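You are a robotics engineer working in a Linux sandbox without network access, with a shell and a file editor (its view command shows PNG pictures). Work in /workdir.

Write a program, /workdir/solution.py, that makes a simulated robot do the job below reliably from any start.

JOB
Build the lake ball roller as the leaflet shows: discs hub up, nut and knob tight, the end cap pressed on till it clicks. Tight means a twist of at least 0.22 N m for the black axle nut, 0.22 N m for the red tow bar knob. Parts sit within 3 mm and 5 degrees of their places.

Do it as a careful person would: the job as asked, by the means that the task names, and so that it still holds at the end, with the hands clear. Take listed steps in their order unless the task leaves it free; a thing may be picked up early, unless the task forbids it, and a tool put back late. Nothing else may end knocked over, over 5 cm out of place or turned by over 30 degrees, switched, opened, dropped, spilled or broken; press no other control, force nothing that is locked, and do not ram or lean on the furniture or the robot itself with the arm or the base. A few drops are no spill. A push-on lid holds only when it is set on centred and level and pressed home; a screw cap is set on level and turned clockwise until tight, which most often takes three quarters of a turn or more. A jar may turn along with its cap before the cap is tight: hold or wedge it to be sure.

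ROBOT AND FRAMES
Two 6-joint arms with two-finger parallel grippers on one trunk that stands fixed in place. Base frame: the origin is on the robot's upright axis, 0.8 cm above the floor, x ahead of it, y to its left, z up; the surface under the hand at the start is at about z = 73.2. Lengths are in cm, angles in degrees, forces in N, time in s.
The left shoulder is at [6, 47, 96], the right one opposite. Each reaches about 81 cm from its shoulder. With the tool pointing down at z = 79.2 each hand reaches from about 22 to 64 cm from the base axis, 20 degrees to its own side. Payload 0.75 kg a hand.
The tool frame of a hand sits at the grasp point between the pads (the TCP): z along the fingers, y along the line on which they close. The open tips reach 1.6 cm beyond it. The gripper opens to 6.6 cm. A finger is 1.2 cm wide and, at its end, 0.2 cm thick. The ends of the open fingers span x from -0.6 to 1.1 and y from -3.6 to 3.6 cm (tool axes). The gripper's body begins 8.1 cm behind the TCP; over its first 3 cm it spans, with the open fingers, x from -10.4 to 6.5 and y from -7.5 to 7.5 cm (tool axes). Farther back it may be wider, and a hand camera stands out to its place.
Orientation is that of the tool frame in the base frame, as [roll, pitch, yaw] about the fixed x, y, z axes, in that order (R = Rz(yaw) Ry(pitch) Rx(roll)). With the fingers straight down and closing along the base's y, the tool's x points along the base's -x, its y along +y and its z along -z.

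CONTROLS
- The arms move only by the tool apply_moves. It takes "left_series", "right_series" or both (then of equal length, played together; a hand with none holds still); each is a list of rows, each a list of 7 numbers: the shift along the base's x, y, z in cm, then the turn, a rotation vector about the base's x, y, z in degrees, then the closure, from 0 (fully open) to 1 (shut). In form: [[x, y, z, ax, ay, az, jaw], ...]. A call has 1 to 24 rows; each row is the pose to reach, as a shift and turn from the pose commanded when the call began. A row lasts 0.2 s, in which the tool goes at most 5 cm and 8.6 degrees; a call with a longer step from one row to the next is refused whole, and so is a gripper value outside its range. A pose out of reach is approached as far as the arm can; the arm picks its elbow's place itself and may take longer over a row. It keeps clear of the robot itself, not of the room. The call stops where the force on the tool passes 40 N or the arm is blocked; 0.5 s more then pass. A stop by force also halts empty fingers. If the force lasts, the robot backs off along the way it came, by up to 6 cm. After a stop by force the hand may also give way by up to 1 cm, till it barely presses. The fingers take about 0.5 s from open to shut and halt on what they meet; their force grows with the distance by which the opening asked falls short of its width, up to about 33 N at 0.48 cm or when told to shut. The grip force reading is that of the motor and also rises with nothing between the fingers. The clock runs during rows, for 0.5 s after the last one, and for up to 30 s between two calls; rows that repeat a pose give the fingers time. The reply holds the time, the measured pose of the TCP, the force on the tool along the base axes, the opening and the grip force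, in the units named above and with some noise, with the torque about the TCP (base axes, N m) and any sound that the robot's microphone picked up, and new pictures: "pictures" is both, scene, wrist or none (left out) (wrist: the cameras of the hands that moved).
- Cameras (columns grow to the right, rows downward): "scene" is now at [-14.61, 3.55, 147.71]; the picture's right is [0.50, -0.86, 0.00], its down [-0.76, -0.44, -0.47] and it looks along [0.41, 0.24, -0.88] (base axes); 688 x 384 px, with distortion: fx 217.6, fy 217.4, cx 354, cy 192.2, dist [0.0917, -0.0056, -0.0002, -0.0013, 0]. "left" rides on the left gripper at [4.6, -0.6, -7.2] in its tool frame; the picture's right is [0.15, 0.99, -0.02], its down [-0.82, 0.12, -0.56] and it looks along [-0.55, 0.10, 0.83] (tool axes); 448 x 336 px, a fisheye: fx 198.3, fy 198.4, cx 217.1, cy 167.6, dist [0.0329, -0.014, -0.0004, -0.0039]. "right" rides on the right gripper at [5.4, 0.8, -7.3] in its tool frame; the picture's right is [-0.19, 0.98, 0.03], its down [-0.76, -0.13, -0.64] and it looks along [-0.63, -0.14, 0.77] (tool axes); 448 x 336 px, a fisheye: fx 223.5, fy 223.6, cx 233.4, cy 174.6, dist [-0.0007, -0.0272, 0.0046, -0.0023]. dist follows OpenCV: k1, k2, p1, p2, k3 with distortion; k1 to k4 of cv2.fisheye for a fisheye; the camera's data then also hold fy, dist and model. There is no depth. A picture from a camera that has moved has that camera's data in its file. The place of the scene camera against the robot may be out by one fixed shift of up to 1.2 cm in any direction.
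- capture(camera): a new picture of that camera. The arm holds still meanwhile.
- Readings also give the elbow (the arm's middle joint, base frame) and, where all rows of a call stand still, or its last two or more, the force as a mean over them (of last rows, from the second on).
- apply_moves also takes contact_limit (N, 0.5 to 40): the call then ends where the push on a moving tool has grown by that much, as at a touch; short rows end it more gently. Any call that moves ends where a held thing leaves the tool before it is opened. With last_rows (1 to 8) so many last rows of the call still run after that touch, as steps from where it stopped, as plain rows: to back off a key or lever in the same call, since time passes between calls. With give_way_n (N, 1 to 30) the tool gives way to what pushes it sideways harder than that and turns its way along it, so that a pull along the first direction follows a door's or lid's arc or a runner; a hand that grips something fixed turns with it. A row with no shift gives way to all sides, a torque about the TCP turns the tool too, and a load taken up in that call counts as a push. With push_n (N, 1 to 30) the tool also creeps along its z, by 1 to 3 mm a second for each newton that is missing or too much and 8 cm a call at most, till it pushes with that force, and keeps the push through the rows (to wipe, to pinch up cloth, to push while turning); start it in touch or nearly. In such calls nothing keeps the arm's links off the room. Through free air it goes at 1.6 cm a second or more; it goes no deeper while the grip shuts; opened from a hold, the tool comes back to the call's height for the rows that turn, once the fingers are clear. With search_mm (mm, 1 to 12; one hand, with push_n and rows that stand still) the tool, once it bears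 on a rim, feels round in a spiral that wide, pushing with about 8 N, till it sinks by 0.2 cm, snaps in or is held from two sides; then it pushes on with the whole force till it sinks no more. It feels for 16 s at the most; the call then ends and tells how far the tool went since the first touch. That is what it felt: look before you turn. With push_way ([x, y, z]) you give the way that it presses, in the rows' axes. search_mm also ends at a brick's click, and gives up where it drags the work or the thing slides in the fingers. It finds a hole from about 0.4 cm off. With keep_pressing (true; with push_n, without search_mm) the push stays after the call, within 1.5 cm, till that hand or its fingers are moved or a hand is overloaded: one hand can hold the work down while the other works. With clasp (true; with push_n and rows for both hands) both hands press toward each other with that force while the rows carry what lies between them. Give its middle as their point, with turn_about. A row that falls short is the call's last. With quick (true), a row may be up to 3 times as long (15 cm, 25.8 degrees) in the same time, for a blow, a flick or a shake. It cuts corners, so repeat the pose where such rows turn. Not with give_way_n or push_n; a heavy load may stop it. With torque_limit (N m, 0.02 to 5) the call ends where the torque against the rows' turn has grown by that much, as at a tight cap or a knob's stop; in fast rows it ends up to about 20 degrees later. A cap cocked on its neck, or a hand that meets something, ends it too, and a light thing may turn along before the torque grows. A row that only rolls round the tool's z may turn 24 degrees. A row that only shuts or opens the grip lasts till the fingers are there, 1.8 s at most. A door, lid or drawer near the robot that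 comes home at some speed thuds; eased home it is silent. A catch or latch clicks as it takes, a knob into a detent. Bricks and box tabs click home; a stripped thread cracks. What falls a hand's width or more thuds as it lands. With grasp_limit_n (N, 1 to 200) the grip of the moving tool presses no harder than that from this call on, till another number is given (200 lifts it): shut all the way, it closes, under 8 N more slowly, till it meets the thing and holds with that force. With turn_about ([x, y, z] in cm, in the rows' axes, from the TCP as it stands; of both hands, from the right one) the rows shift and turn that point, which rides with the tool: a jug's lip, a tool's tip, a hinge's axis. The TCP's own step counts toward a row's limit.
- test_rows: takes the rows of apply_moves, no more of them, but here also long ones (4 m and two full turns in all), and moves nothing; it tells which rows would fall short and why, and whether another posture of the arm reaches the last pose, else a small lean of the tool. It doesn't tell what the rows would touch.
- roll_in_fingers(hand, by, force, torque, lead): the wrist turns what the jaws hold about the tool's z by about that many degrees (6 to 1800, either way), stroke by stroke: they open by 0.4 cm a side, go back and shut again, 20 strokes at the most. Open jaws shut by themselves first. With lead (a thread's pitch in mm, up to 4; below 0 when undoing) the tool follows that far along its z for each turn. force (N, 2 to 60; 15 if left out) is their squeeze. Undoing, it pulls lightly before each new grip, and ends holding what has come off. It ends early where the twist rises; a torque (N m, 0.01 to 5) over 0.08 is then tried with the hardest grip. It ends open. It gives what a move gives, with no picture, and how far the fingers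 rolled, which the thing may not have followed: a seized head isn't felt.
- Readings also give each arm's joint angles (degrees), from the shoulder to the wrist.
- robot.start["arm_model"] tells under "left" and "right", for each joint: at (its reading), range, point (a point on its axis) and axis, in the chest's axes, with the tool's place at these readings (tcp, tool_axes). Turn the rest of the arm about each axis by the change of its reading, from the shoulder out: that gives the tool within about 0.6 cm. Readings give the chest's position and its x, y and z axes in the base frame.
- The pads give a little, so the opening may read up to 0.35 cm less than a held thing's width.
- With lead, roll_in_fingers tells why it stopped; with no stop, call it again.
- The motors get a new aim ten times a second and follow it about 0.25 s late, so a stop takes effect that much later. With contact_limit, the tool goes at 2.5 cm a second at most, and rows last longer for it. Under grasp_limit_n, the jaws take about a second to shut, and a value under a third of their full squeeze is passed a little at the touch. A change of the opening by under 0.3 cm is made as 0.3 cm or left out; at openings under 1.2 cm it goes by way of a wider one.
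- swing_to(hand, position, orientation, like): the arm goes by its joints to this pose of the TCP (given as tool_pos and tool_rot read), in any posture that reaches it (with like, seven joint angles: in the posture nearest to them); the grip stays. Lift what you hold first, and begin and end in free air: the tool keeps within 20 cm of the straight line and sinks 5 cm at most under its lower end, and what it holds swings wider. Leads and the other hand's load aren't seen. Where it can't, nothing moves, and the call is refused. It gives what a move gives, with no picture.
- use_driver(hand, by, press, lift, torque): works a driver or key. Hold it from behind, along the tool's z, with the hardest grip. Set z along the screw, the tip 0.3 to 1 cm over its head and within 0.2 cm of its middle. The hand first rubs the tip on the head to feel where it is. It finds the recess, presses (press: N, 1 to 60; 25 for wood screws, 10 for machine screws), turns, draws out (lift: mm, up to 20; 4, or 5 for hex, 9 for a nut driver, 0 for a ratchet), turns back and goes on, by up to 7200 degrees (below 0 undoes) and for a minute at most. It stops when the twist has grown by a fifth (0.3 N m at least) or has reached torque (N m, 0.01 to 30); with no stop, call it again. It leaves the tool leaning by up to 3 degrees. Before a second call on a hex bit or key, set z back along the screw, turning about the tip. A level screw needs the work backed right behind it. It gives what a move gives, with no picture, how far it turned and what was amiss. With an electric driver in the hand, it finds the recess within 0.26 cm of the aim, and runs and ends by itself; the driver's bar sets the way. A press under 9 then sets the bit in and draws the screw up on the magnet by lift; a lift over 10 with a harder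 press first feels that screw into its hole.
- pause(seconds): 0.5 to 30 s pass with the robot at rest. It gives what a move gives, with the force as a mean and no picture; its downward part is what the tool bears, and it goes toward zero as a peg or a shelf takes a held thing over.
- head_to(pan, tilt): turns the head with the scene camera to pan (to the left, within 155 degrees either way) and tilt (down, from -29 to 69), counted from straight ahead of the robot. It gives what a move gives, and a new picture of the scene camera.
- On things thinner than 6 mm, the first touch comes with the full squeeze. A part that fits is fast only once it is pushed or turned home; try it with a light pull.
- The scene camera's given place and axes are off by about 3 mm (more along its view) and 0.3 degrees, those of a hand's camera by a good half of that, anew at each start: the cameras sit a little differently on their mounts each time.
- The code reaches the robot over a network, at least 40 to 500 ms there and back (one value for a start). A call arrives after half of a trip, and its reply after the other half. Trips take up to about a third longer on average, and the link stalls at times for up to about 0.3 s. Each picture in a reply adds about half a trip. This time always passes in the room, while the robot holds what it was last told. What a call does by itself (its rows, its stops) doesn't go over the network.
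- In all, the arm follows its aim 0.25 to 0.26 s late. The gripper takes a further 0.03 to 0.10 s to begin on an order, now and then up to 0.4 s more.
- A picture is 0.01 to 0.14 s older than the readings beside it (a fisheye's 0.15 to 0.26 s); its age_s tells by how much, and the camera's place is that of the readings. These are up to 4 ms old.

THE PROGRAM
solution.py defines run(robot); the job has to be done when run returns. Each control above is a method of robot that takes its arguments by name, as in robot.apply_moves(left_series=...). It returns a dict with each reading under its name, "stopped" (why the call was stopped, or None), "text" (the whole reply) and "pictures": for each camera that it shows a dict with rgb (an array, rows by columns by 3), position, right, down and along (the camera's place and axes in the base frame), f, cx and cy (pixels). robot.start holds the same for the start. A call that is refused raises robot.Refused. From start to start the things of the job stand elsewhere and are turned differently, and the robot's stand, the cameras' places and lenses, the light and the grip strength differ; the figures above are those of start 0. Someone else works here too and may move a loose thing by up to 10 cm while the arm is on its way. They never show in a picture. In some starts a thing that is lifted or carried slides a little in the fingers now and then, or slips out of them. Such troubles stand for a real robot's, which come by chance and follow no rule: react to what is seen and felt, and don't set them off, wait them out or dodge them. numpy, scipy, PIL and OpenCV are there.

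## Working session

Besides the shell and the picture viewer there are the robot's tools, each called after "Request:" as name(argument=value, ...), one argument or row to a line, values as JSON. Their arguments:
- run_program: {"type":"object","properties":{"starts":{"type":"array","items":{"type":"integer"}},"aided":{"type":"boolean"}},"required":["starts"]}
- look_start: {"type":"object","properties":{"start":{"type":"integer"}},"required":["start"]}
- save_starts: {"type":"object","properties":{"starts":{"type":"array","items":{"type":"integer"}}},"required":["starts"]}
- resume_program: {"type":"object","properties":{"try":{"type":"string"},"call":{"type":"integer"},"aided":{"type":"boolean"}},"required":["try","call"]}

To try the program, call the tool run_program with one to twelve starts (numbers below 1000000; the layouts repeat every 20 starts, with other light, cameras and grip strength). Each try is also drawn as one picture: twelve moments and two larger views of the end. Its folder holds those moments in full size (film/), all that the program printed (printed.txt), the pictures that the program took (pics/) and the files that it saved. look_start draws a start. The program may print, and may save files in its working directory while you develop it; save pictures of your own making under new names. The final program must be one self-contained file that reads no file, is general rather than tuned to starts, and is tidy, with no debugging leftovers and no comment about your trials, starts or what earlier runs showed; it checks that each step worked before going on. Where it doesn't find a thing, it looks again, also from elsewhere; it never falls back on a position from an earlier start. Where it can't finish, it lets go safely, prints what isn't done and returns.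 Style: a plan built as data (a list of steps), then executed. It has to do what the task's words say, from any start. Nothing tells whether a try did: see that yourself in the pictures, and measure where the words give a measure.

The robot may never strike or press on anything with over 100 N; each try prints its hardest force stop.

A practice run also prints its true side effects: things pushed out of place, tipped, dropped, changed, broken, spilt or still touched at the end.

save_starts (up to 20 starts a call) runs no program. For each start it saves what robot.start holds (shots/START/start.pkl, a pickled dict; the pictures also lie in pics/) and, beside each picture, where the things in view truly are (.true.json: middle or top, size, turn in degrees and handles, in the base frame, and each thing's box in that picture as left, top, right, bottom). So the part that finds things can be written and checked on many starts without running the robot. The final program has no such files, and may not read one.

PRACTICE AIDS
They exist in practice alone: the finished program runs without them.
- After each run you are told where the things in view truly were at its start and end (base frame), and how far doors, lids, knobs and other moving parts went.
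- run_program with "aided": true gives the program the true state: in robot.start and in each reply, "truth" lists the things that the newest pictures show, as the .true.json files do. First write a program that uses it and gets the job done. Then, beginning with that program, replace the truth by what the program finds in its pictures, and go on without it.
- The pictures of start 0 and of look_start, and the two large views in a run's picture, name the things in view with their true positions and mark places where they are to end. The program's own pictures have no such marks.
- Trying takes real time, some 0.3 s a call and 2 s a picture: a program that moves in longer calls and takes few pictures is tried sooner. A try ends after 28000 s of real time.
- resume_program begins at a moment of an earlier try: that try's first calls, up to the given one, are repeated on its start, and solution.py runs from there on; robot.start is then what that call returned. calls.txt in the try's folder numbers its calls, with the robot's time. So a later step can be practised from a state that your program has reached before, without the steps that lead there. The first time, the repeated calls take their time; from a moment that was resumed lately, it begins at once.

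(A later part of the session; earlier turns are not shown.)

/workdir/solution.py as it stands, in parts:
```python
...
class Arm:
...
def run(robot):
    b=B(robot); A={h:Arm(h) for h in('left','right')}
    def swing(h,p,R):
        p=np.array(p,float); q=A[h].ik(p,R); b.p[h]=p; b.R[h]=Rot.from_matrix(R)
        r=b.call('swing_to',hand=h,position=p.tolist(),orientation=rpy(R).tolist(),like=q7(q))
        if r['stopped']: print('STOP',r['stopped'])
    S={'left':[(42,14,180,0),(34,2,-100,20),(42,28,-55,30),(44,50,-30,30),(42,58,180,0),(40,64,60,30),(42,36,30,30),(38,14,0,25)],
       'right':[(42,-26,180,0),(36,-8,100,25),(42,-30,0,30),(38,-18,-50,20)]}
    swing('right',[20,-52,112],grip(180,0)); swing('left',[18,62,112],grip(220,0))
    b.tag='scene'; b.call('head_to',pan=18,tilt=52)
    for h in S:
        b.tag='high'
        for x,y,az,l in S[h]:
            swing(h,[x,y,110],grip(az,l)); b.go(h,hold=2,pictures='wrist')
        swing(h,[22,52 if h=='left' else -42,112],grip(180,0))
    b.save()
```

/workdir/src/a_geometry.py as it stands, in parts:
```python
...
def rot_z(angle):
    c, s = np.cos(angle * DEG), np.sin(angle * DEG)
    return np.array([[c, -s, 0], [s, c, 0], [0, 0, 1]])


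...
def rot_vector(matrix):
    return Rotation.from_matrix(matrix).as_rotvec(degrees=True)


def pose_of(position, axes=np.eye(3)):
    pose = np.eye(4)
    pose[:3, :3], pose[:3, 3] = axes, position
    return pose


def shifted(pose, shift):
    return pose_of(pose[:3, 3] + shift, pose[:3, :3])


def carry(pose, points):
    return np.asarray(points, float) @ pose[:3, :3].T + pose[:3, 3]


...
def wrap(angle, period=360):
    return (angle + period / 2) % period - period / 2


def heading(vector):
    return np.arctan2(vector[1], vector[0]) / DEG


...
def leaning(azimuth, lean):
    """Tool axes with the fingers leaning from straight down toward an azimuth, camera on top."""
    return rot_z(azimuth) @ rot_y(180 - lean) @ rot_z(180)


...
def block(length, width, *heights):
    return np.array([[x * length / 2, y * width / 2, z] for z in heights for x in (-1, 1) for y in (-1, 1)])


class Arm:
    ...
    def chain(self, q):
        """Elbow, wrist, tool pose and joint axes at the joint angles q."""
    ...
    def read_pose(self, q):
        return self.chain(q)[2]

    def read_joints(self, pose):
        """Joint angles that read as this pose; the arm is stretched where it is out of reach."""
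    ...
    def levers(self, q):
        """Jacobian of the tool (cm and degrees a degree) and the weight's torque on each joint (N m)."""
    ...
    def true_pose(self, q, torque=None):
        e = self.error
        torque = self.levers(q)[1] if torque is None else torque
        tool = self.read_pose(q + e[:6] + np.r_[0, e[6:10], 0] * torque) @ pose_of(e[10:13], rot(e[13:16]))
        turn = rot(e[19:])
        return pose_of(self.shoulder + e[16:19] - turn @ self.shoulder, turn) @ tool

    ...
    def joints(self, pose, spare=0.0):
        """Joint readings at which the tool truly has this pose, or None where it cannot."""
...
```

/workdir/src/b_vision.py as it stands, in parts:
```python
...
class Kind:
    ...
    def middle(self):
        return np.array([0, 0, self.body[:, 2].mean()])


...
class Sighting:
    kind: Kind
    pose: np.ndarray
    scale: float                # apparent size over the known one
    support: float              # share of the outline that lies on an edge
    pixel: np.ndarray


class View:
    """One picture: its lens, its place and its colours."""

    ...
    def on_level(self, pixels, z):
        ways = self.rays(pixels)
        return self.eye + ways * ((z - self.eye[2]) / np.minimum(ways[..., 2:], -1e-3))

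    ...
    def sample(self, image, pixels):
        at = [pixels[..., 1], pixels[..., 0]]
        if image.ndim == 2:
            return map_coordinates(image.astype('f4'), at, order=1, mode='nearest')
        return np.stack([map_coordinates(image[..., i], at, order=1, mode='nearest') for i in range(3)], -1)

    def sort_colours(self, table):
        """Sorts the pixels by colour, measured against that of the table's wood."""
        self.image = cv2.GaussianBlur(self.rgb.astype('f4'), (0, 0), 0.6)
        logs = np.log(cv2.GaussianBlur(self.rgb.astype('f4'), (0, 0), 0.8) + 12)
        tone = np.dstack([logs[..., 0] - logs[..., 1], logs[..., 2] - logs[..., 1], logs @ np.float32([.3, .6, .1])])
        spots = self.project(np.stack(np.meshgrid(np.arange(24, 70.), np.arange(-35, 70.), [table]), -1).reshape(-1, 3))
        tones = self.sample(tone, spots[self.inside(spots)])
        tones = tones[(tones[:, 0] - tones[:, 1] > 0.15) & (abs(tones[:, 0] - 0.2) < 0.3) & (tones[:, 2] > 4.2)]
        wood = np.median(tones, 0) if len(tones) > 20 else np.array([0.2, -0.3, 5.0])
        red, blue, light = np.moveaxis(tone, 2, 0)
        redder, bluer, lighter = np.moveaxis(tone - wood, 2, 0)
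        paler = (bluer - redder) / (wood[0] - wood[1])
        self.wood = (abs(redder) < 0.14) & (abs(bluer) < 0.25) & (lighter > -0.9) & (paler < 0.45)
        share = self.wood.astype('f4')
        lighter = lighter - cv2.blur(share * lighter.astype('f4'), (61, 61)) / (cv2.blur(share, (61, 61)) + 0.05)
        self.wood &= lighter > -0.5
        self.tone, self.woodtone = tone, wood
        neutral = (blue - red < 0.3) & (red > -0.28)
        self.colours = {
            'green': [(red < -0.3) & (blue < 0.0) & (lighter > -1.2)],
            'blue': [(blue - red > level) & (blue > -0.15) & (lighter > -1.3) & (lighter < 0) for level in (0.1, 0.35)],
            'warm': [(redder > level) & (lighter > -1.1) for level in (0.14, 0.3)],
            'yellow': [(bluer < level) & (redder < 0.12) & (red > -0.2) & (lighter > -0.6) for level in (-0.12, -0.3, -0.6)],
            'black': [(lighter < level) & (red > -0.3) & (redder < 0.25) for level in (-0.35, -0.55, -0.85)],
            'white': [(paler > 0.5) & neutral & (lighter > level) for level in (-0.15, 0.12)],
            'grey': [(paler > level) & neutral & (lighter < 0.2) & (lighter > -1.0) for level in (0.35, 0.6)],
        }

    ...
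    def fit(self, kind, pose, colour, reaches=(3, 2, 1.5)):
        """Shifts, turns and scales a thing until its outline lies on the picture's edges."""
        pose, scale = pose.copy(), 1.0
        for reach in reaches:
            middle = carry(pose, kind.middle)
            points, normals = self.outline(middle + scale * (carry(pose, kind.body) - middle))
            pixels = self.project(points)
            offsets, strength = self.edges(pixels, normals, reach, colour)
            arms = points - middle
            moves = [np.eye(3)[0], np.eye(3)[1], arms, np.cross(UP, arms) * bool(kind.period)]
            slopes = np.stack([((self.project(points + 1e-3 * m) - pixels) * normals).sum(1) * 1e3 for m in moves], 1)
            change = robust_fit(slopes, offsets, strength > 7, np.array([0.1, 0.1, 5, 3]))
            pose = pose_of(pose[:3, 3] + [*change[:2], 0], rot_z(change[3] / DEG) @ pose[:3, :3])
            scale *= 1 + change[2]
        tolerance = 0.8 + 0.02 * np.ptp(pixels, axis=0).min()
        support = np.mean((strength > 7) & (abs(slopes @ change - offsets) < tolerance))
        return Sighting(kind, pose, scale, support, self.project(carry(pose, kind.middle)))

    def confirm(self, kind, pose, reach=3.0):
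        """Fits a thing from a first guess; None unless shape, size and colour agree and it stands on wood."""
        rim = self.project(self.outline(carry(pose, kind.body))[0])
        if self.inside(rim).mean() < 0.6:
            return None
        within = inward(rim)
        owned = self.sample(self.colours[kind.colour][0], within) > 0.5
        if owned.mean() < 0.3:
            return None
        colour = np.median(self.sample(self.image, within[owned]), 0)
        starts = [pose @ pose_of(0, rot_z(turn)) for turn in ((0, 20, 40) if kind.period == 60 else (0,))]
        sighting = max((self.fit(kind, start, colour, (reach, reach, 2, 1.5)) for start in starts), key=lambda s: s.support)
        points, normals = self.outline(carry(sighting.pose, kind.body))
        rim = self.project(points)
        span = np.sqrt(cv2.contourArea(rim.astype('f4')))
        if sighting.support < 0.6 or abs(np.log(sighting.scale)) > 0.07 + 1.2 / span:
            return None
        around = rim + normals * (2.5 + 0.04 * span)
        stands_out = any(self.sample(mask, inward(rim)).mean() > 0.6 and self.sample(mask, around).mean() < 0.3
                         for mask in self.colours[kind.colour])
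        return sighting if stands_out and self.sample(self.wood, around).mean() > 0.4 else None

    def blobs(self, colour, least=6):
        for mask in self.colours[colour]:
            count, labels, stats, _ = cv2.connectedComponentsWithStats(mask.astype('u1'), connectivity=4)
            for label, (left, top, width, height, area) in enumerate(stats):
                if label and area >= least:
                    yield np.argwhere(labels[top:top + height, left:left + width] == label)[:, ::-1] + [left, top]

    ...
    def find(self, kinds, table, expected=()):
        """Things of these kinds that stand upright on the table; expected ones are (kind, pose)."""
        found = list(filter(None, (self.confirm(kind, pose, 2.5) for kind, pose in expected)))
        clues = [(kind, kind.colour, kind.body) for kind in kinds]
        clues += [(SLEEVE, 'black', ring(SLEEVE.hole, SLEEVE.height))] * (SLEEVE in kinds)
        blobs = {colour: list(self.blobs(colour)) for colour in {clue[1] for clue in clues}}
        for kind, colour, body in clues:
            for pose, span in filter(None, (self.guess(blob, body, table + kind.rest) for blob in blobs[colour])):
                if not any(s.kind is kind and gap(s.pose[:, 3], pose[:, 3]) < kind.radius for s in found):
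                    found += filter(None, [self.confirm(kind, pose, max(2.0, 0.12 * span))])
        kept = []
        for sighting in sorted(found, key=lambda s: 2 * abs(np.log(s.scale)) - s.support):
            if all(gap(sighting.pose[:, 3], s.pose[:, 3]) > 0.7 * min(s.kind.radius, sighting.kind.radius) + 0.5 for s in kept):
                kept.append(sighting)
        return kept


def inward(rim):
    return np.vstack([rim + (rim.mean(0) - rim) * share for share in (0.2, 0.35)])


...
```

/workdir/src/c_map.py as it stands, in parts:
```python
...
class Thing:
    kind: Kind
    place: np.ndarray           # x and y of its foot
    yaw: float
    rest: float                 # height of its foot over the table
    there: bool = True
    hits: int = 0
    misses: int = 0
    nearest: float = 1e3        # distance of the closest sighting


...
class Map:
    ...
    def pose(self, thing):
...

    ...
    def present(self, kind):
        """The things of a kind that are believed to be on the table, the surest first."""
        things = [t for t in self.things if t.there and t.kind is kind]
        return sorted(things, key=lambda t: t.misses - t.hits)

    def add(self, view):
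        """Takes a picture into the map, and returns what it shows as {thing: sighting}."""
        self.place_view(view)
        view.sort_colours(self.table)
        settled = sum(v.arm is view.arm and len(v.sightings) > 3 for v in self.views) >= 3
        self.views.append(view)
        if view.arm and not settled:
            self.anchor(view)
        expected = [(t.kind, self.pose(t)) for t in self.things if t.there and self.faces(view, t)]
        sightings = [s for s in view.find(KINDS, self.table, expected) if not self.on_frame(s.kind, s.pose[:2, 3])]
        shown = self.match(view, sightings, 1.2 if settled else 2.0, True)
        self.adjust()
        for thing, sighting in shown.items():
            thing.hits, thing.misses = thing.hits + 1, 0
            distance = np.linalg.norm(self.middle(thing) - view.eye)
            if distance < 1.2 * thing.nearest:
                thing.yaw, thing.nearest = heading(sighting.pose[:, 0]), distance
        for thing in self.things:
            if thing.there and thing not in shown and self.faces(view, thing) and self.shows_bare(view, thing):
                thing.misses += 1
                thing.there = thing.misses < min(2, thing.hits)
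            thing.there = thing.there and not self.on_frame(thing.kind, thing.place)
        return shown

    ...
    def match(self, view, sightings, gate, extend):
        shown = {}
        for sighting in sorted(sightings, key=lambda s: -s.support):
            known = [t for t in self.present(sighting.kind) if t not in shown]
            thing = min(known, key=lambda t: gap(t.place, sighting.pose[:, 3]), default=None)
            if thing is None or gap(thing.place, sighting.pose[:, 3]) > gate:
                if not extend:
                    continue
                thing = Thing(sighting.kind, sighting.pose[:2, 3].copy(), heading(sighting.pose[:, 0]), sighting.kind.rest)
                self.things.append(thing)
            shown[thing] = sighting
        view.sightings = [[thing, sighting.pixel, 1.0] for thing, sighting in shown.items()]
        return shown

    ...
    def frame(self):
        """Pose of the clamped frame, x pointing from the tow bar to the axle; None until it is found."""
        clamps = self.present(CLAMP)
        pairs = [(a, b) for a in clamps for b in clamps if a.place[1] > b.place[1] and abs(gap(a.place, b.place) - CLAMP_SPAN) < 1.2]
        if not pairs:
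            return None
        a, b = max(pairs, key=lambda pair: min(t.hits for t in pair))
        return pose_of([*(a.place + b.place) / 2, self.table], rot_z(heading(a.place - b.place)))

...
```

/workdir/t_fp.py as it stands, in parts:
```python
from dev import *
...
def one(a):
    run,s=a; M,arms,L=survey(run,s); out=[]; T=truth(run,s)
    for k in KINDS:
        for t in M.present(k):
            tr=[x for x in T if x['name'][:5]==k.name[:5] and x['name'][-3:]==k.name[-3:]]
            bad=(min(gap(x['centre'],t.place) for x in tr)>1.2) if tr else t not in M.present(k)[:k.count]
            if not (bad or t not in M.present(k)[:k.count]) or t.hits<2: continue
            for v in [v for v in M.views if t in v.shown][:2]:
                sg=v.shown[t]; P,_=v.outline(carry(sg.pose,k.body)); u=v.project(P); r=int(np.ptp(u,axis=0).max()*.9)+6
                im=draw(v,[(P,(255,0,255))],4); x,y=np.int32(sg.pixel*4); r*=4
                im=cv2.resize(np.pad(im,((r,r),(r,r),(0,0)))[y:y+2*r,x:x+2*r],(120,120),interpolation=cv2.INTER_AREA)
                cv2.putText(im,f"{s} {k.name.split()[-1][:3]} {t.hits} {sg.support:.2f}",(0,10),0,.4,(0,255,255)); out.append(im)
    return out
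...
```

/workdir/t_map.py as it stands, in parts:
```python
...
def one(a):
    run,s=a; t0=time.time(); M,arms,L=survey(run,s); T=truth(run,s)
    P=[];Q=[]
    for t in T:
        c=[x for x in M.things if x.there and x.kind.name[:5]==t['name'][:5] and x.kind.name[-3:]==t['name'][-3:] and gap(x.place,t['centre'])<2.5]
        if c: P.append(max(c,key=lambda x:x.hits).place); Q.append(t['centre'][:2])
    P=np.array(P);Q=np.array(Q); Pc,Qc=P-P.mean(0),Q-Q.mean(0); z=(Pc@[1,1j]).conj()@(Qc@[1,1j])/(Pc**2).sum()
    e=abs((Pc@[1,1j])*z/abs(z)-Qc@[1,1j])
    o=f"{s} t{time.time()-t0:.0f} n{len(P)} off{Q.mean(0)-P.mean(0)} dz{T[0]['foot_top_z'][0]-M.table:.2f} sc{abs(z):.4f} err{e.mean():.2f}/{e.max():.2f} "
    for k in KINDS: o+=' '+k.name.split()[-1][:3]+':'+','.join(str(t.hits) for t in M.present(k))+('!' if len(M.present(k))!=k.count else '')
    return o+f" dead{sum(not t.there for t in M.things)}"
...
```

View /workdir/view/a.png

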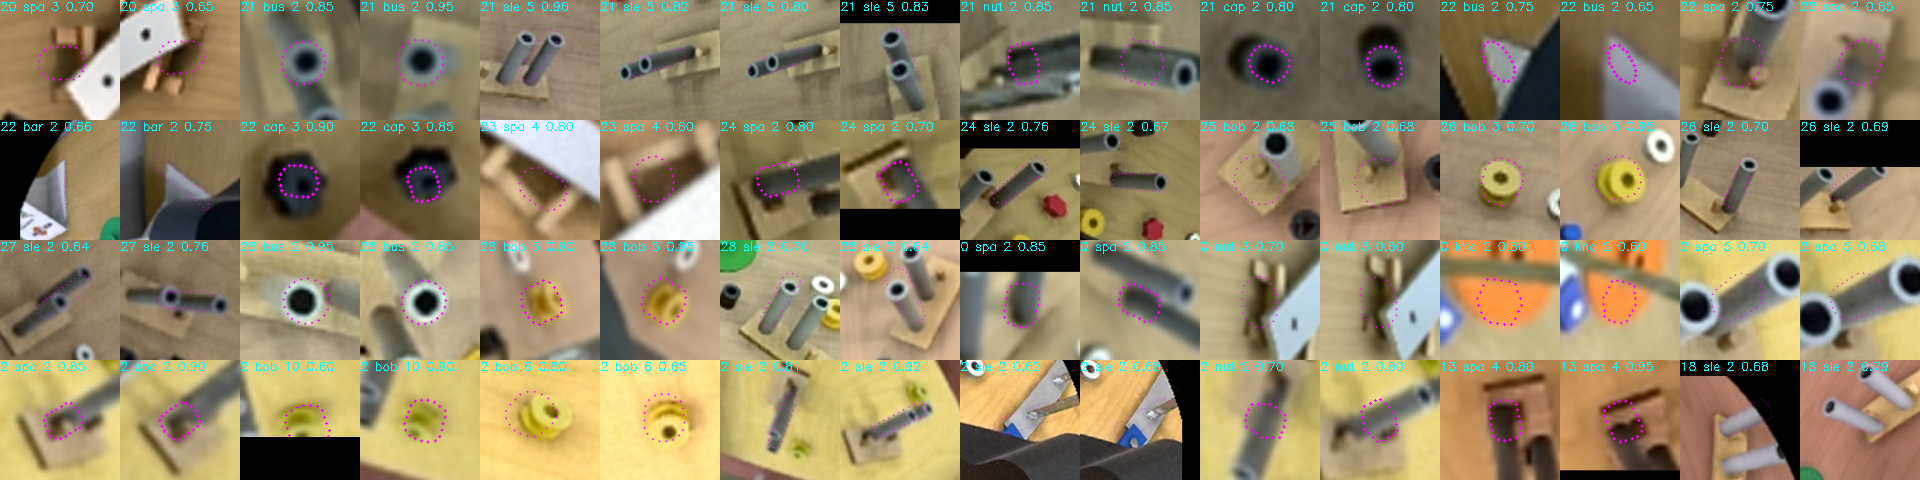

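```bash
cd /workdir && python3 - <<'E'
f='/workdir/src/b_vision.py'; s=open(f).read()
s=s.replace("""    pixel: np.ndarray

""","""    pixel: np.ndarray
    rim: np.ndarray = None      # its outline in the picture
    quality: float = 0.0

""",1)
s=s.replace("""        tolerance = 0.8 + 0.02 * np.ptp(pixels, axis=0).min()
        support = np.mean((strength > 7) & (abs(slopes @ change - offsets) < tolerance))
""","""        tolerance = 0.6 + 0.02 * np.ptp(pixels, axis=0).min()
        sharp = strength > max(7, 0.12 * np.linalg.norm(self.wood_rgb - colour))
        support = np.mean(sharp & (abs(slopes @ change - offsets) < tolerance))
""")
s=s.replace("""        self.tone, self.woodtone = tone, wood
""","""        self.tone, self.woodtone = tone, wood
        self.wood_rgb = np.median(self.image[self.wood], 0) if self.wood.any() else np.full(3, 128.0)
""")
a=s.index("        stands_out = any("); b=s.index("    def blobs(")
s=s[:a]+'''        shares = np.array([[self.sample(mask, at).mean() for at in (inward(rim), around)] for mask in self.colours[kind.colour]])
        wood = self.sample(self.wood, around).mean()
        sighting.rim = rim.astype('f4')
        sighting.quality = sighting.support + np.mean(shares @ [0.5, -1]) + 0.5 * wood - 2 * abs(np.log(sighting.scale)) - 1
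        stands_out = np.any((shares[:, 0] > 0.6) & (shares[:, 1] < 0.3))
        return sighting if stands_out and wood > 0.4 and sighting.quality > 0 else None

'''+s[b:]
a=s.index("                if not any(s.kind is kind and gap"); b=s.index("def inward(")
s=s[:a]+'''                if not any(s.kind is kind and gap(s.pose[:, 3], pose[:, 3]) < 0.5 * kind.radius and s.quality > 0.5 for s in found):
                    found += filter(None, [self.confirm(kind, pose, max(2.0, 0.12 * span))])
        kept = []
        for sighting in sorted(found, key=lambda s: -s.quality - 0.1 * np.log(cv2.contourArea(s.rim))):
            if not any(overlap(sighting, other) for other in kept):
                kept.append(sighting)
        return kept


def overlap(a, b):
    shared = cv2.intersectConvexConvex(cv2.convexHull(a.rim), cv2.convexHull(b.rim))[0]
    return shared > 0.45 * min(cv2.contourArea(a.rim), cv2.contourArea(b.rim))


'''+s[b:]
s=s.replace("for level in (0.1, 0.35)]","for level in (0.15, 0.35)]").replace("(blue > -0.15) & (lighter > -1.3)","(blue > -0.15) & (lighter > -1.1)")
open(f,'w').write(s)
f='/workdir/src/c_map.py'; s=open(f).read()
s=s.replace("    hits: int = 0\n","    credit: float = 0.0         # summed quality of its sightings\n")
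s=s.replace("key=lambda t: t.misses - t.hits)","key=lambda t: t.misses - t.credit)").replace("thing.hits, thing.misses = thing.hits + 1, 0","thing.credit, thing.misses = thing.credit + sighting.quality, 0")
s=s.replace("thing.misses < min(2, thing.hits)","thing.misses < min(2, thing.credit)").replace("min(t.hits for t in pair)","min(t.credit for t in pair)").replace("key=lambda s: -s.support)","key=lambda s: -s.quality)")
s=s.replace("[[thing, sighting.pixel, 1.0] for","[[thing, sighting.pixel, 1.0] for")
open(f,'w').write(s)
E
sed -i 's/x.hits/x.credit/; s/str(t.hits)/"%.0f"%t.credit/; s/len(M.present(k))!=k.count/sum(t.credit>1 for t in M.present(k))!=k.count/' t_map.py; sed -i 's/t.hits<2/t.credit<.8/; s/{t.hits}/{t.credit:.1f}/; s/sg.support/sg.quality/' t_fp.py
OMP_NUM_THREADS=1 python3 t_map.py
```

```text
20 t12 n16 off[0.27 0.05] dz0.05 sc1.0007 err0.06/0.23  dis:6,5 dis:9,7,5 bus:9,8 spa:9,9,5,4 bob:7 sle:4,4,1,0,0 bar:9 nut:7 kno:9 cap:4 cla:5,4 dead2
21 t13 n16 off[ 0.16 -0.08] dz0.20 sc0.9985 err0.05/0.12  dis:8,4 dis:9,8,7 bus:10,10 spa:7,6,6,5 bob:10 sle:4,3,0 bar:6 nut:7 kno:7 cap:3 cla:7,5 dead3
22 t12 n16 off[ 0.52 -0.12] dz0.34 sc0.9992 err0.07/0.15  dis:7,7 dis:9,8,5 bus:8,8 spa:8,7,7,5 bob:6 sle:3,2,0 bar:6,0,0,0 nut:6 kno:6 cap:6 cla:5,5 dead3
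23 t11 n16 off[-0.27  0.31] dz0.32 sc0.9968 err0.11/0.23  dis:8,5 dis:7,5,3 bus:10,5,0 spa:6,5,5,3,0 bob:5 sle:3,2,0 bar:7 nut:7 kno:6 cap:3 cla:6,5 dead9
24 t12 n16 off[ 0.43 -0.33] dz0.47 sc0.9994 err0.05/0.10  dis:6,5 dis:6,5,4 bus:9,8 spa:10,9,7,6 bob:6 sle:6,5 bar:10 nut:7 kno:9 cap:6 cla:6,5 dead5
25 t12 n16 off[-0.12 -0.21] dz-0.16 sc1.0021 err0.07/0.15  dis:8,6 dis:8,8,8 bus:8,7,0 spa:8,7,6,6 bob:6 sle:4,2,1,1,0 bar:6,0 nut:5 kno:6 cap:6 cla:7,5 dead6
26 t12 n16 off[ 0.3  -0.14] dz0.12 sc1.0008 err0.06/0.15  dis:8,6 dis:9,7,3 bus:9,6 spa:8,7,6,6 bob:6 sle:3,3 bar:6 nut:6 kno:8 cap:5 cla:6,6 dead8
27 t10 n16 off[-0.02  0.12] dz0.21 sc0.9986 err0.07/0.15  dis:8,4 dis:8,6,5 bus:9,8 spa:8,7,6,5 bob:6 sle:6,3,0,0 bar:6 nut:6 kno:9 cap:5 cla:7,5 dead2
28 t11 n16 off[-0.47  0.19] dz0.15 sc1.0003 err0.06/0.18  dis:8,7 dis:8,8,6 bus:9,8 spa:9,7,7,6,0 bob:5,3! sle:3,2,0 bar:6,0 nut:8 kno:9 cap:3 cla:7,6 dead8
29 t14 n16 off[ 0.17 -0.1 ] dz0.04 sc0.9992 err0.06/0.10  dis:9,7 dis:9,8,8 bus:9,9,0 spa:8,7,7,6 bob:9 sle:4,2 bar:5,0 nut:9 kno:8 cap:4 cla:6,5 dead7
0 t25 n16 off[0.02 0.1 ] dz0.06 sc0.9997 err0.05/0.13  dis:14,11 dis:17,12,6 bus:23,21 spa:22,20,19,14 bob:19 sle:16,15,1,0,0 bar:18 nut:20 kno:16,0 cap:18 cla:10,9 dead7
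2 t26 n16 off[ 0.58 -0.3 ] dz0.05 sc1.0020 err0.08/0.24  dis:17,15 dis:16,15,13 bus:17,16 spa:18,17,16,16,0 bob:4,1 sle:7,3,0,0 bar:16,0,0 nut:19 kno:10 cap:7 cla:11,8 dead9
13 t26 n16 off[-0.57  0.1 ] dz-0.01 sc0.9991 err0.06/0.10  dis:18,14,0 dis:15,12,11 bus:19,19 spa:24,17,16,12,0 bob:17 sle:11,9 bar:9 nut:9,0,0 kno:14 cap:9 cla:12,7 dead5
18 t23 n16 off[-0.16  0.02] dz0.00 sc1.0013 err0.10/0.44  dis:9,7 dis:14,12,9 bus:22,16 spa:19,16,15,9 bob:13 sle:7,5,0,0,0 bar:14 nut:16 kno:11 cap:10 cla:9,8 dead7
```

```bash
cd /workdir
cat > src/d_plan.py <<'E'

# ---------------------------------------------------------------------------------------------
# Keeping clear: the hand and arm as points, the room as upright blocks
# ---------------------------------------------------------------------------------------------

def lattice(xs, ys, zs, step=1.6):
    axes = [np.linspace(a, b, 1 + int(np.ceil((b - a) / step))) for a, b in (xs, ys, zs)]
    points = np.stack(np.meshgrid(*axes), -1).reshape(-1, 3)
    return points[np.any((points == points.min(0)) | (points == points.max(0)), axis=1)]


FINGER_TIP = np.array([-0.1, 0, 1.6])
HAND_BODY = np.vstack([lattice((-3.3, 3.6), (-7.7, 7.7), (-10.2, -7.7)),       # rail
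                       lattice((-11.5, -3.3), (-2.6, 2.6), (-14, -9.6)),       # bracket
                       lattice((3.6, 7.2), (-2.8, 2.8), (-10.5, -7.2))])       # camera


def hand_points(width):
    """The hand's surface in its tool frame, fingers first."""
    sections = [(z, *(np.interp(-z, [-1.6, 4.8, 7.7], v) for v in ([-0.1, -2.7, -3.3], [1, 3.2, 3.6], [0.2, 2.8, 3.2])))
                for z in (1.6, 0.6, -0.5, -1.8, -3.2, -4.8, -6.3)]
    fingers = [(x, side * (width / 2 + y), z) for z, back, front, thick in sections for side in (-1, 1)
               for x in (back, (back + front) / 2, front) for y in (0, thick)]
    return np.vstack([fingers, HAND_BODY])


def post(place, radius, top, yaw=0.0, length=0.0, width=0.0):
    """An upright block with rounded corners."""
    return [place[0], place[1], np.cos(yaw * DEG), np.sin(yaw * DEG), length / 2, width / 2, radius, top]


def distances(points, posts):
    """Distance of each point from the nearest block."""
    x, y, cos, sin, length, width, radius, top = np.asarray(posts).T
    dx, dy = points[:, :1] - x, points[:, 1:2] - y
    flat = np.hypot(np.maximum(abs(dx * cos + dy * sin) - length, 0), np.maximum(abs(dy * cos - dx * sin) - width, 0)) - radius
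    above = points[:, 2:] - top
    return np.where((flat > 0) & (above > 0), np.hypot(flat, above), np.maximum(flat, above)).min(1)


class Space:
    """The room as one arm finds it, with its fingers at some width and perhaps a load in them."""

    LINKS = np.r_[[4.5] * 6, [4.0] * 12, [3.8] * 4]
    MARGIN = 2.5

    def __init__(self, arm, posts, table, width, load=()):
        self.arm, self.posts, self.table = arm, np.array(posts), table
        self.points = np.vstack([hand_points(width), np.reshape(load, (-1, 3))])
        self.may_touch = np.r_[:24, len(self.points) - len(load):len(self.points)]

    def clearance(self, q, reaching=False):
        """Room left at these joint angles. When reaching, the fingertips and the load may be at the table."""
        tool = self.arm.true_pose(q)
        elbow, wrist = self.arm.chain(q + self.arm.error[:6])[:2]
        links = np.vstack([np.linspace((self.arm.shoulder + elbow) / 2, elbow, 6), np.linspace(elbow, wrist, 12),
                           carry(tool, np.outer([-19, -17, -15, -13], UP))])
        points = carry(tool, self.points)
        heights = points[:, 2] - self.table
        if reaching:
            heights[self.may_touch] = np.inf
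        return min(heights.min(), distances(points, self.posts).min(), (distances(links, self.posts) - self.LINKS).min())

    def passable(self, a, b, least):
        steps = 2 + int(effort(a, b) / 2.5)
        order = sorted(np.linspace(0, 1, steps), key=lambda t: abs(t - 0.5) % 0.25)
        return all(self.clearance(q) >= least(q) for q in (a + (b - a) * t for t in order))

    def detours(self, q):
        """Postures with the wrist drawn up and in from that of q."""
        wrist, tool = self.arm.chain(q)[1:3]
        out = wrist - self.arm.shoulder
        reach = np.hypot(*out[:2])
        postures = [q]
        for height in {max(wrist[2], z) for z in (wrist[2] + 6, wrist[2] + 14, 122, 130, 138)}:
            for radius in {reach, max(reach - 7, 22), max(reach - 15, 22), 26}:
                shift = [*out[:2] * (radius / reach - 1), height - wrist[2]]
                posture = self.arm.read_joints(shifted(tool, shift))
                if np.all((posture > Arm.LOW) & (posture < Arm.HIGH)) and abs(posture - q)[3:].max() < 90:
                    postures.append(posture)
        return postures

    def route(self, start, goal):
        """The shortest of a set of ways from one posture to another that keeps clear; None if none does."""
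        ends = [(q, self.clearance(q) - 0.3) for q in (start, goal)]

        def least(q):
            return min(self.MARGIN, *(room + 0.06 * effort(q, end) for end, room in ends))

        outs, ins = self.detours(start), self.detours(goal)
        known = {}

        def free(a, b):
            key = a.tobytes() + b.tobytes()
            if key not in known:
                known[key] = a is b or self.passable(a, b, least)
            return known[key]

        ways = sorted(([start, a, b, goal] for a in outs for b in ins),
                      key=lambda way: sum(effort(p, q) + 4 * (p is not q) for p, q in zip(way, way[1:])))
        for way in ways:
            if free(*way[:2]) and free(*way[2:]) and free(*way[1:3]):
                return [q for q, after in zip(way, way[1:] + [None]) if q is not after]
        return None


def effort(a, b):
    """About how far the hand's points go from one posture to another."""
    return float(np.linalg.norm((a - b) * [0.9, 0.9, 0.65, 0.35, 0.4, 0.25]))

E
cat > src/e_hand.py <<'E'

# ---------------------------------------------------------------------------------------------
# Moving a hand
# ---------------------------------------------------------------------------------------------

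class Trouble(Exception):
    """A step did not work."""


class Hand:
    """Drives one arm. Its joints trail their command by friction, which is learnt and made up for."""

    OPEN = 6.6
    TRAIL = np.array([0.16, 0.8, 0.5, 0.18, 0.25, 0.22])
    DROOP = np.array([0.0, 0.3, 0.4, 0.0, 0.0, 0.0])
    DROOP_PER_NM = np.array([0.0, 0.1, 0.0, 0.0, 0.0, 0.0])

    def __init__(self, robot, name):
        self.robot, self.name = robot, name
        self.arm = Arm(name, np.add(robot.start['chest position'], robot.start['arm_model'][name]['point'][1]))
        self.note(robot.start)
        self.aim, self.jaw = self.arm.read_pose(self.q), 0.0
        self.way = np.ones(6)
        self.learnt = {1: np.zeros(6), -1: np.zeros(6)}

    def note(self, reply):
        self.reply = reply
        axes = Rotation.from_euler('xyz', reply[self.name + '_tool_rot'], degrees=True).as_matrix()
        self.q = self.arm.read_joints(pose_of(reply[self.name + '_tool_pos'], axes))
        self.width = reply[self.name + '_width']

    @property
    def pose(self):
        return self.arm.true_pose(self.q)

    @property
    def lag(self):
        return wrap(self.q - self.arm.read_joints(self.aim))

    def usual_lag(self, q, way):
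        learnt = np.where(way > 0, self.learnt[1], self.learnt[-1])
        return self.DROOP + self.DROOP_PER_NM * self.arm.levers(q)[1] - way * self.TRAIL + learnt

    def send(self, aims, picture=False, **options):
        """Plays commanded poses, one a row. Returns why it stopped early, or None."""
        poses = [self.aim]
        for aim in aims:
            last = poses[-1]
            shift, turn = aim[:3, 3] - last[:3, 3], rot_vector(aim[:3, :3] @ last[:3, :3].T)
            parts = 1 + int(max(np.linalg.norm(shift) / 4.9, np.linalg.norm(turn) / 8.4))
            poses += [pose_of(last[:3, 3] + shift * t, rot(turn * t) @ last[:3, :3]) for t in np.arange(1, parts + 1) / parts]
        poses = poses[1:]
        while poses:
            count = 1
            while count < min(24, len(poses)) and np.linalg.norm(rot_vector(poses[count][:3, :3] @ self.aim[:3, :3].T)) < 150:
                count += 1
            batch, poses = poses[:count], poses[count:]
            rows = [[*(p[:3, 3] - self.aim[:3, 3]), *rot_vector(p[:3, :3] @ self.aim[:3, :3].T), self.jaw] for p in batch]
            extra = {'pictures': 'wrist'} if picture and not poses else {}
            self.note(self.robot.apply_moves(**{self.name + '_series': np.array(rows).tolist()}, **options, **extra))
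            self.aim = batch[-1]
            if self.reply['stopped']:
                stopped = self.reply['stopped']
                self.regain()
                return stopped
        return None

    def regain(self):
        """Commands the pose that the tool has, after a call that left the command unknown."""
        q = self.q
        self.aim = self.arm.read_pose(q - self.usual_lag(q, 0 * self.way) * 0)
        turn = Rotation.from_matrix(self.aim[:3, :3]).as_euler('xyz', degrees=True)
        self.note(self.robot.swing_to(hand=self.name, position=self.aim[:3, 3].tolist(), orientation=turn.tolist(),
                                      like=np.insert(q, 2, 0).tolist()))

    def follow(self, postures, keep=False, learn=True, hold=1, **options):
        """Goes through joint readings, one a row. With keep, joints that go on as before keep their present lag."""
        way, mark, last = self.way.copy(), self.q.copy(), self.q
        kept, actual = np.full(6, keep), self.lag - self.usual_lag(self.q, self.way)
        run, aims = np.zeros(6), []
        for q in postures:
            turned = (q - mark) * way < -0.12
            way[turned] *= -1
            mark = np.where(turned | ((q - mark) * way > 0), q, mark)
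            run = np.where(turned, 0, run) + (q - last) * way
            kept &= ~turned
            aims.append(self.arm.read_pose(q - self.usual_lag(q, way) - kept * actual))
            last = q
        stopped = self.send(aims + aims[-1:] * hold, **options)
        self.way = way
        if learn and not stopped:
            surprise = np.clip(self.lag - self.usual_lag(self.q, way), -0.8, 0.8) * (run > 1.0)
            for sign, learnt in self.learnt.items():
                learnt += 0.4 * surprise * (way == sign)
        return stopped

    def travel(self, goal, space, **options):
        """Goes to a posture by a way that keeps clear, slower where there is little room."""
        corners = space.route(self.q, goal)
        if corners is None:
            raise Trouble(f'the {self.name} arm finds no clear way')
        postures = []
        for a, b in zip(corners, corners[1:]):
            length = effort(a, b) + 1e-6
            marks = paces(length, lambda s: np.clip(1.6 * space.clearance(a + (b - a) * s / length), 1.0, 4.5), b is goal)
            postures += [a + (b - a) * s / length for s in marks]
        stopped = self.follow(postures, **options)
        if stopped:
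            raise Trouble(f'the {self.name} arm was stopped on its way: {stopped}')

    def line(self, start, end, pace=2.0, about=None):
        """Joint readings along the straight way of a point of the tool between two true poses."""
        about = np.zeros(3) if about is None else about
        a, b = carry(start, about), carry(end, about)
        turn = rot_vector(end[:3, :3] @ start[:3, :3].T)
        length = max(np.linalg.norm(b - a), 0.3 * np.linalg.norm(turn), 1e-6)
        postures = []
        for share in paces(length, lambda s: pace, True) / length:
            axes = rot(turn * share) @ start[:3, :3]
            postures.append(self.arm.joints(pose_of(a + (b - a) * share - axes @ about, axes), -3))
        if any(q is None for q in postures):
            raise Trouble(f'the {self.name} arm cannot reach')
        return postures

    def slide(self, end, pace=2.0, start=None, **options):
        return self.follow(self.line(self.pose if start is None else start, end, pace), keep=True, **options)

    def settle(self, pose, tolerance, point=(0, 0, 0), tries=4):
        """Brings a point of the tool over its place by a run-up from above, repeated until it is near enough."""
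        goal = self.arm.joints(pose, -3)
        higher = self.arm.joints(shifted(pose, 0.5 * UP), -6)
        if goal is None or higher is None:
            raise Trouble(f'the {self.name} arm cannot reach')
        way = np.where(abs(goal - higher) > 0.03, np.sign(goal - higher), self.way)
        run_up = np.clip((goal - higher) * 3, -3, 3) + way * [0.6, 0.3, 0.3, 0.9, 0.9, 0.9]
        offset = np.zeros(6)
        for attempt in range(tries):
            end = goal + offset
            lag = self.usual_lag(goal, way) if attempt == 0 else lag
            back = [self.arm.read_pose(end - run_up - self.usual_lag(goal, -way))] * 2
            forth = [self.arm.read_pose(end - run_up * share - lag) for share in (0.75, 0.5, 0.3, 0.16, 0.07, 0.02, 0, 0)]
            stopped = self.send(back + forth)
            if stopped:
                raise Trouble(f'the {self.name} arm was stopped: {stopped}')
            self.way = way.copy()
            miss = carry(self.pose, point) - carry(pose, point)
            self.trace.append((attempt, miss, self.q - goal))
            if np.hypot(*miss[:2]) < tolerance and abs(miss[2]) < 3 * tolerance:
                break
            offset -= (self.q - goal) * (1.0 if attempt == 0 else 0.6)
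        return miss

    trace = []

    def grip(self, width, hold=3, **options):
        self.jaw = float(np.clip(1 - width / self.OPEN, 0, 1))
        return self.send([self.aim] * hold, **options)

    def view(self):
        """The picture of the last reply, or a new one."""
        if self.name not in (self.reply.get('pictures') or {}):
            self.send([self.aim], picture=True)
        return View(self.reply['pictures'][self.name], self.arm, self.q)


def paces(length, limit, gentle_end):
    """Marks along a way, with steps no longer than limit(mark), easing in and out."""
    marks, at = [], 0.0
    while at < length:
        at += min(limit(at), 0.8 + 1.2 * at, (0.08 if gentle_end else 1.5) + 0.5 * (length - at))
        marks.append(min(at, length))
    return np.array(marks)

E
cat > logwrap.py <<'E'

# ---- DEV ONLY ----
import pickle as _pk, traceback as _tb
LOG = []
class _Spy:
    def __init__(s, robot):
        s._r = robot; s.start = robot.start; s.Refused = robot.Refused; s.tag = ''
        LOG.append(dict(name='start', k={}, r=robot.start, tag=''))
    def __getattr__(s, name):
        f = getattr(s._r, name)
        def g(**k):
            r = f(**k); LOG.append(dict(name=name, k=k, r=r, tag=s.tag)); return r
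        return g
NOTES = []
def note(*a):
    NOTES.append((len(LOG) - 1, ' '.join(np.array2string(x, precision=2, suppress_small=True) if isinstance(x, np.ndarray) else ('%.2f' % x if isinstance(x, float) else str(x)) for x in a)))
_run = run
def run(robot):
    try: _run(_Spy(robot))
    except Exception: note(_tb.format_exc()); print(_tb.format_exc()[-700:])
    finally:
        _pk.dump(LOG, open('log.pkl', 'wb')); open('notes.txt', 'w').write('\n'.join('%d %s' % n for n in NOTES) + '\n')
E
cat > exp.py <<'E'

AXLE, TOW = 2.87, -6.4
SURVEY = {'left': [(42,14,180,0),(34,2,-100,20),(42,28,-55,30),(44,50,-30,30),(42,58,180,0),(40,64,60,30),(42,36,30,30),(38,14,0,25)],
          'right': [(42,-26,180,0),(36,-8,100,25),(42,-30,0,30),(38,-18,-50,20)]}
PARK = {'left': pose_of([18,62,112], leaning(220,0)), 'right': pose_of([20,-52,112], leaning(180,0))}
class Job:
    def __init__(s, robot):
        s.robot = robot; s.hands = {h: Hand(robot, h) for h in ('left','right')}; s.map = Map([h.arm for h in s.hands.values()]); s.stack = []
    def posts(s, skip=None):
        M = s.map; T = M.table; F = M.frame()
        P = [post((-10,0),0,92,0,48,130)]
        if F is None: return P + [post((60,20),0,T+28,0,44,110)]
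        P += [post(F[:,3],0,T+2,heading(F[:,0]),27,3), post(carry(F,[AXLE,0,0]),.5,T+26.6), post(carry(F,[TOW,0,0]),.5,T+25.1)] + s.stack
        for k in KINDS[:-1]:
            for t in M.present(k)[:k.count]:
                if t is skip: continue
                if k is BAR: P.append(post(t.place,0,T+2.3,t.yaw,15.2,4))
                elif k.radius > 5: P += [post(t.place,5.5,T+.4), post(t.place,1.5,T+1.7)]
                else: P.append(post(t.place,k.radius,T+t.rest+k.height))
        return P
    def space(s, hand, width=6.6, load=(), skip=None): return Space(hand.arm, s.posts(skip), s.map.table, width, load)
    def park(s, hand): hand.travel(hand.arm.joints(PARK[hand.name]), s.space(hand))
    def survey(s):
        for h in s.hands.values(): s.park(h)
        s.map.add(View(s.robot.head_to(pan=18, tilt=52)['pictures']['scene']))
        for n in ('right','left'):
            h = s.hands[n]
            for x,y,az,lean in SURVEY[n]:
                h.travel(h.arm.joints(pose_of([x,y,110], leaning(az,lean)),-3), s.space(h), hold=2, picture=True); s.map.add(h.view())
            if n == 'right': s.park(h)
def tip_pose(place, z, az, lean):
    R = leaning(az, lean); return pose_of(np.r_[place[:2], z] + .1*rot_z(az)[:,0] - R@FINGER_TIP, R)
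def choose(job, hand, thing, z, width):
    sp = job.space(hand, width, skip=thing); best = None
    for lean in (35,28,42,20):
        for az in range(-180,180,15):
            P = tip_pose(thing.place, z, az, lean); qs = [hand.arm.joints(shifted(P,d*UP),4) for d in (0,3,6)]
            if any(q is None for q in qs): continue
            c = min(sp.clearance(q,True) for q in qs)
            if c < .6: continue
            cost = abs(lean-35)*8 + effort(qs[2],hand.q) + 40/min(c,3)
            if best is None or cost < best[0]: best = cost, az, lean, c
    return best
def pick(job, hand, thing):
    k = thing.kind; M = job.map
    d = 3.0 if k.radius > 5 else 2*k.radius; width = min(6.6, d+2.2)
    h = {ORANGE:.6,GREEN:.6,BUSH:.25,SPACER:.9,BOBBIN:.5,SLEEVE:7.8}[k]
    b = choose(job, hand, thing, M.table+thing.rest+h, width)
    if b is None: return None
    _, az, lean, c = b; hand.jaw = 1-width/6.6
    hand.travel(hand.arm.joints(tip_pose(thing.place, M.table+thing.rest+h+6, az, lean)), job.space(hand), hold=2, picture=True)
    shown = M.add(hand.view()); note('hover', k.name, az, lean, c, thing in shown, thing.place, M.table)
    place = thing.place
    if thing in shown:
        place = M.views[-1].on_level(shown[thing].pixel, M.middle(thing)[2]); note('seen', place, shown[thing].scale)
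    P = tip_pose(place, M.table+thing.rest+h, az, lean)
    hand.slide(P, picture=True); note('down', hand.pose[:3,3]-P[:3,3])
    hand.grip(0, 4, picture=True); note('grip', hand.width, hand.pose[:3,3]-P[:3,3])
    held = np.linalg.inv(hand.pose) @ pose_of([*place[:2], M.table+thing.rest]); held[1,3] -= carry(held,[0,0,h])[1]
    thing.there = False
    hand.slide(shifted(hand.pose, 6*UP), picture=True); note('up', hand.width)
    return held, lean, width
def run(robot):
    job = Job(robot); job.survey(); M = job.map; hand = job.hands['left']
    level = .8
    for k, off, deep in ((BUSH,0,1),(ORANGE,0,1),(SPACER,.25,1),(GREEN,.2,0),(SPACER,.2,0),(GREEN,.25,1)):
        robot.tag = k.name
        for thing in sorted(M.present(k)[:k.count], key=lambda t: gap(t.place, carry(M.frame(),[AXLE,0,0]))):
            got = pick(job, hand, thing)
            if got: break
        held, lean, width = got
        rod = carry(M.frame(), [AXLE,0,26.6]); az = heading(rod-hand.arm.shoulder)+25
        R = leaning(az, lean); P = pose_of(rod + [0,off,1.2] - R@held[:3,3], R)
        load = carry(held, k.body[::3])
        hand.travel(hand.arm.joints(shifted(P,2*UP)), job.space(hand, hand.width, load))
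        hand.trace.clear(); hand.settle(P, .0, held[:3,3], 3)
        for t in hand.trace: note('settle', *t)
        hand.view()
        for d in (3.5, 6.2, 8.0) if deep else (3.5,):
            E = shifted(P, -d*UP); st = hand.slide(E, 1.0, picture=True, learn=False)
            note('descend', d, st, hand.pose[:3,3]-E[:3,3], np.array(hand.reply['left_force']))
        hand.grip(width, 4, picture=True); note('released', hand.reply['text'][-300:].replace('\n',' | ') if k is BUSH else [l for l in hand.reply['text'].split('\n') if 'sound' in l or 'heard' in l])
        hand.slide(shifted(P, 3*UP), picture=True)
        if k.radius > 5: job.stack.append(post(rod, 5.5, M.table+level+.4))
        level += k.height
    job.park(hand)
E
cat src/[a-e]_*.py exp.py logwrap.py > solution.py
```

```text
(no output)
```

Request:
run_program(
  starts=[0,7],
  aided=true,
)

```text
start 0: the program ran to its end; ended at 356 s after 112 calls; force stops 1, the hardest at 40 N; side effects: none; picture: runs/009_start0/film.png
truly, at the start (base frame, cm): white bush middle [32.1, 7.5, 73.8], turned -108.0 degrees; orange disc middle [60.6, 11.9, 74.0], turned -178.0 degrees; black spacer middle [46.5, 15.7, 74.5], turned 45.0 degrees; green disc middle [42.6, 46.4, 74.0], turned 113.0 degrees; black spacer middle [32.2, -23.7, 74.5], turned -16.0 degrees; green disc middle [67.6, 66.0, 74.0], turned -74.0 degrees; black spacer middle [47.9, 28.0, 74.5], turned -131.0 degrees; green disc middle [47.9, 66.4, 74.0], turned 120.0 degrees; black spacer middle [60.9, -7.1, 74.5], turned 88.0 degrees; orange disc middle [59.9, 49.7, 74.0], turned -176.0 degrees; white bush middle [41.2, -8.2, 73.8], turned -14.0 degrees; grey sleeve middle [48.2, -1.9, 79.0], turned -124.0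 degrees; yellow rope bobbin middle [40.3, -13.4, 74.4], turned -43.0 degrees; grey sleeve middle [47.2, -7.4, 79.0], turned 139.0 degrees; side bar middle [38.9, 19.6, 75.2], turned -66.0 degrees; black axle nut middle [32.1, 2.7, 74.2], turned 33.0 degrees
truly, at the end (base frame, cm): orange disc middle [60.6, 11.9, 74.0], turned -178.0 degrees; green disc middle [54.5, 29.6, 77.7], turned 10.0 degrees; black spacer middle [32.2, -23.7, 74.5], turned -16.0 degrees; green disc middle [67.6, 66.0, 74.0], turned -74.0 degrees; black spacer middle [65.0, 44.3, 74.3], turned -43.0 degrees; green disc middle [54.5, 29.6, 82.0], turned 24.0 degrees; black spacer middle [60.9, -7.1, 74.5], turned 88.0 degrees; orange disc middle [54.5, 29.6, 76.0], turned 144.0 degrees; white bush middle [41.2, -8.2, 73.8], turned -14.0 degrees; grey sleeve middle [48.2, -1.9, 79.0], turned -124.0 degrees; yellow rope bobbin middle [40.3, -13.4, 74.4], turned -43.0 degrees; grey sleeve middle [47.2, -7.4, 79.0], turned 139.0 degrees; side bar middle [38.9, 19.6, 75.2], turned -66.0 degrees; black axle nut middle [32.1, 2.7, 74.2], turned 33.0 degrees; red tow bar knob middle [45.9, 4.2, 74.2], turned 57.0 degrees; blue end cap middle [28.0, 2.4, 74.0], turned -4.0 degrees

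start 7: the program ran to its end; ended at 347 s after 106 calls; force stops 0; side effects: none; picture: runs/009_start7/film.png
truly, at the start (base frame, cm): white bush middle [29.8, 7.5, 75.1], turned 20.0 degrees; orange disc middle [55.0, 74.3, 75.4], turned -85.0 degrees; black spacer middle [65.7, -6.8, 75.9], turned 68.0 degrees; green disc middle [51.7, 57.3, 75.4], turned -173.0 degrees; black spacer middle [37.1, -1.3, 75.9], turned -2.0 degrees; green disc middle [52.9, 14.1, 75.4], turned 21.0 degrees; black spacer middle [25.5, 17.4, 75.9], turned 103.0 degrees; green disc middle [37.0, 78.8, 75.4], turned -92.0 degrees; black spacer middle [55.8, 28.9, 75.9], turned 85.0 degrees; orange disc middle [36.5, 58.1, 75.4], turned 3.0 degrees; white bush middle [36.9, -6.8, 75.1], turned -100.0 degrees; grey sleeve middle [44.6, -0.1, 80.3], turned 13.0 degrees; yellow rope bobbin middle [33.5, 21.7, 75.7], turned 95.0 degrees; grey sleeve middle [45.8, -5.8, 80.3], turned 171.0 degrees; side bar middle [30.4, 38.6, 76.5], turned -147.0 degrees; black axle nut middle [27.2, -14.3, 75.6], turned -145.0 degrees
truly, at the end (base frame, cm): orange disc middle [55.0, 74.3, 75.4], turned -85.0 degrees; black spacer middle [65.7, -6.8, 75.9], turned 68.0 degrees; green disc middle [47.9, 38.7, 81.7], turned 141.0 degrees; green disc middle [47.9, 38.7, 86.0], turned 30.0 degrees; green disc middle [37.0, 78.8, 75.4], turned -92.0 degrees; black spacer middle [55.8, 28.9, 75.9], turned 85.0 degrees; orange disc middle [47.9, 38.7, 77.4], turned -44.0 degrees; white bush middle [36.9, -6.8, 75.1], turned -100.0 degrees; grey sleeve middle [44.6, -0.1, 80.3], turned 13.0 degrees; yellow rope bobbin middle [33.5, 21.7, 75.7], turned 95.0 degrees; grey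 sleeve middle [45.8, -5.8, 80.3], turned 171.0 degrees; side bar middle [30.4, 38.6, 76.5], turned -147.0 degrees; black axle nut middle [27.2, -14.3, 75.6], turned -145.0 degrees; red tow bar knob middle [40.5, 5.8, 75.6], turned -34.0 degrees; blue end cap middle [33.0, 27.7, 75.3], turned 170.0 degrees
```

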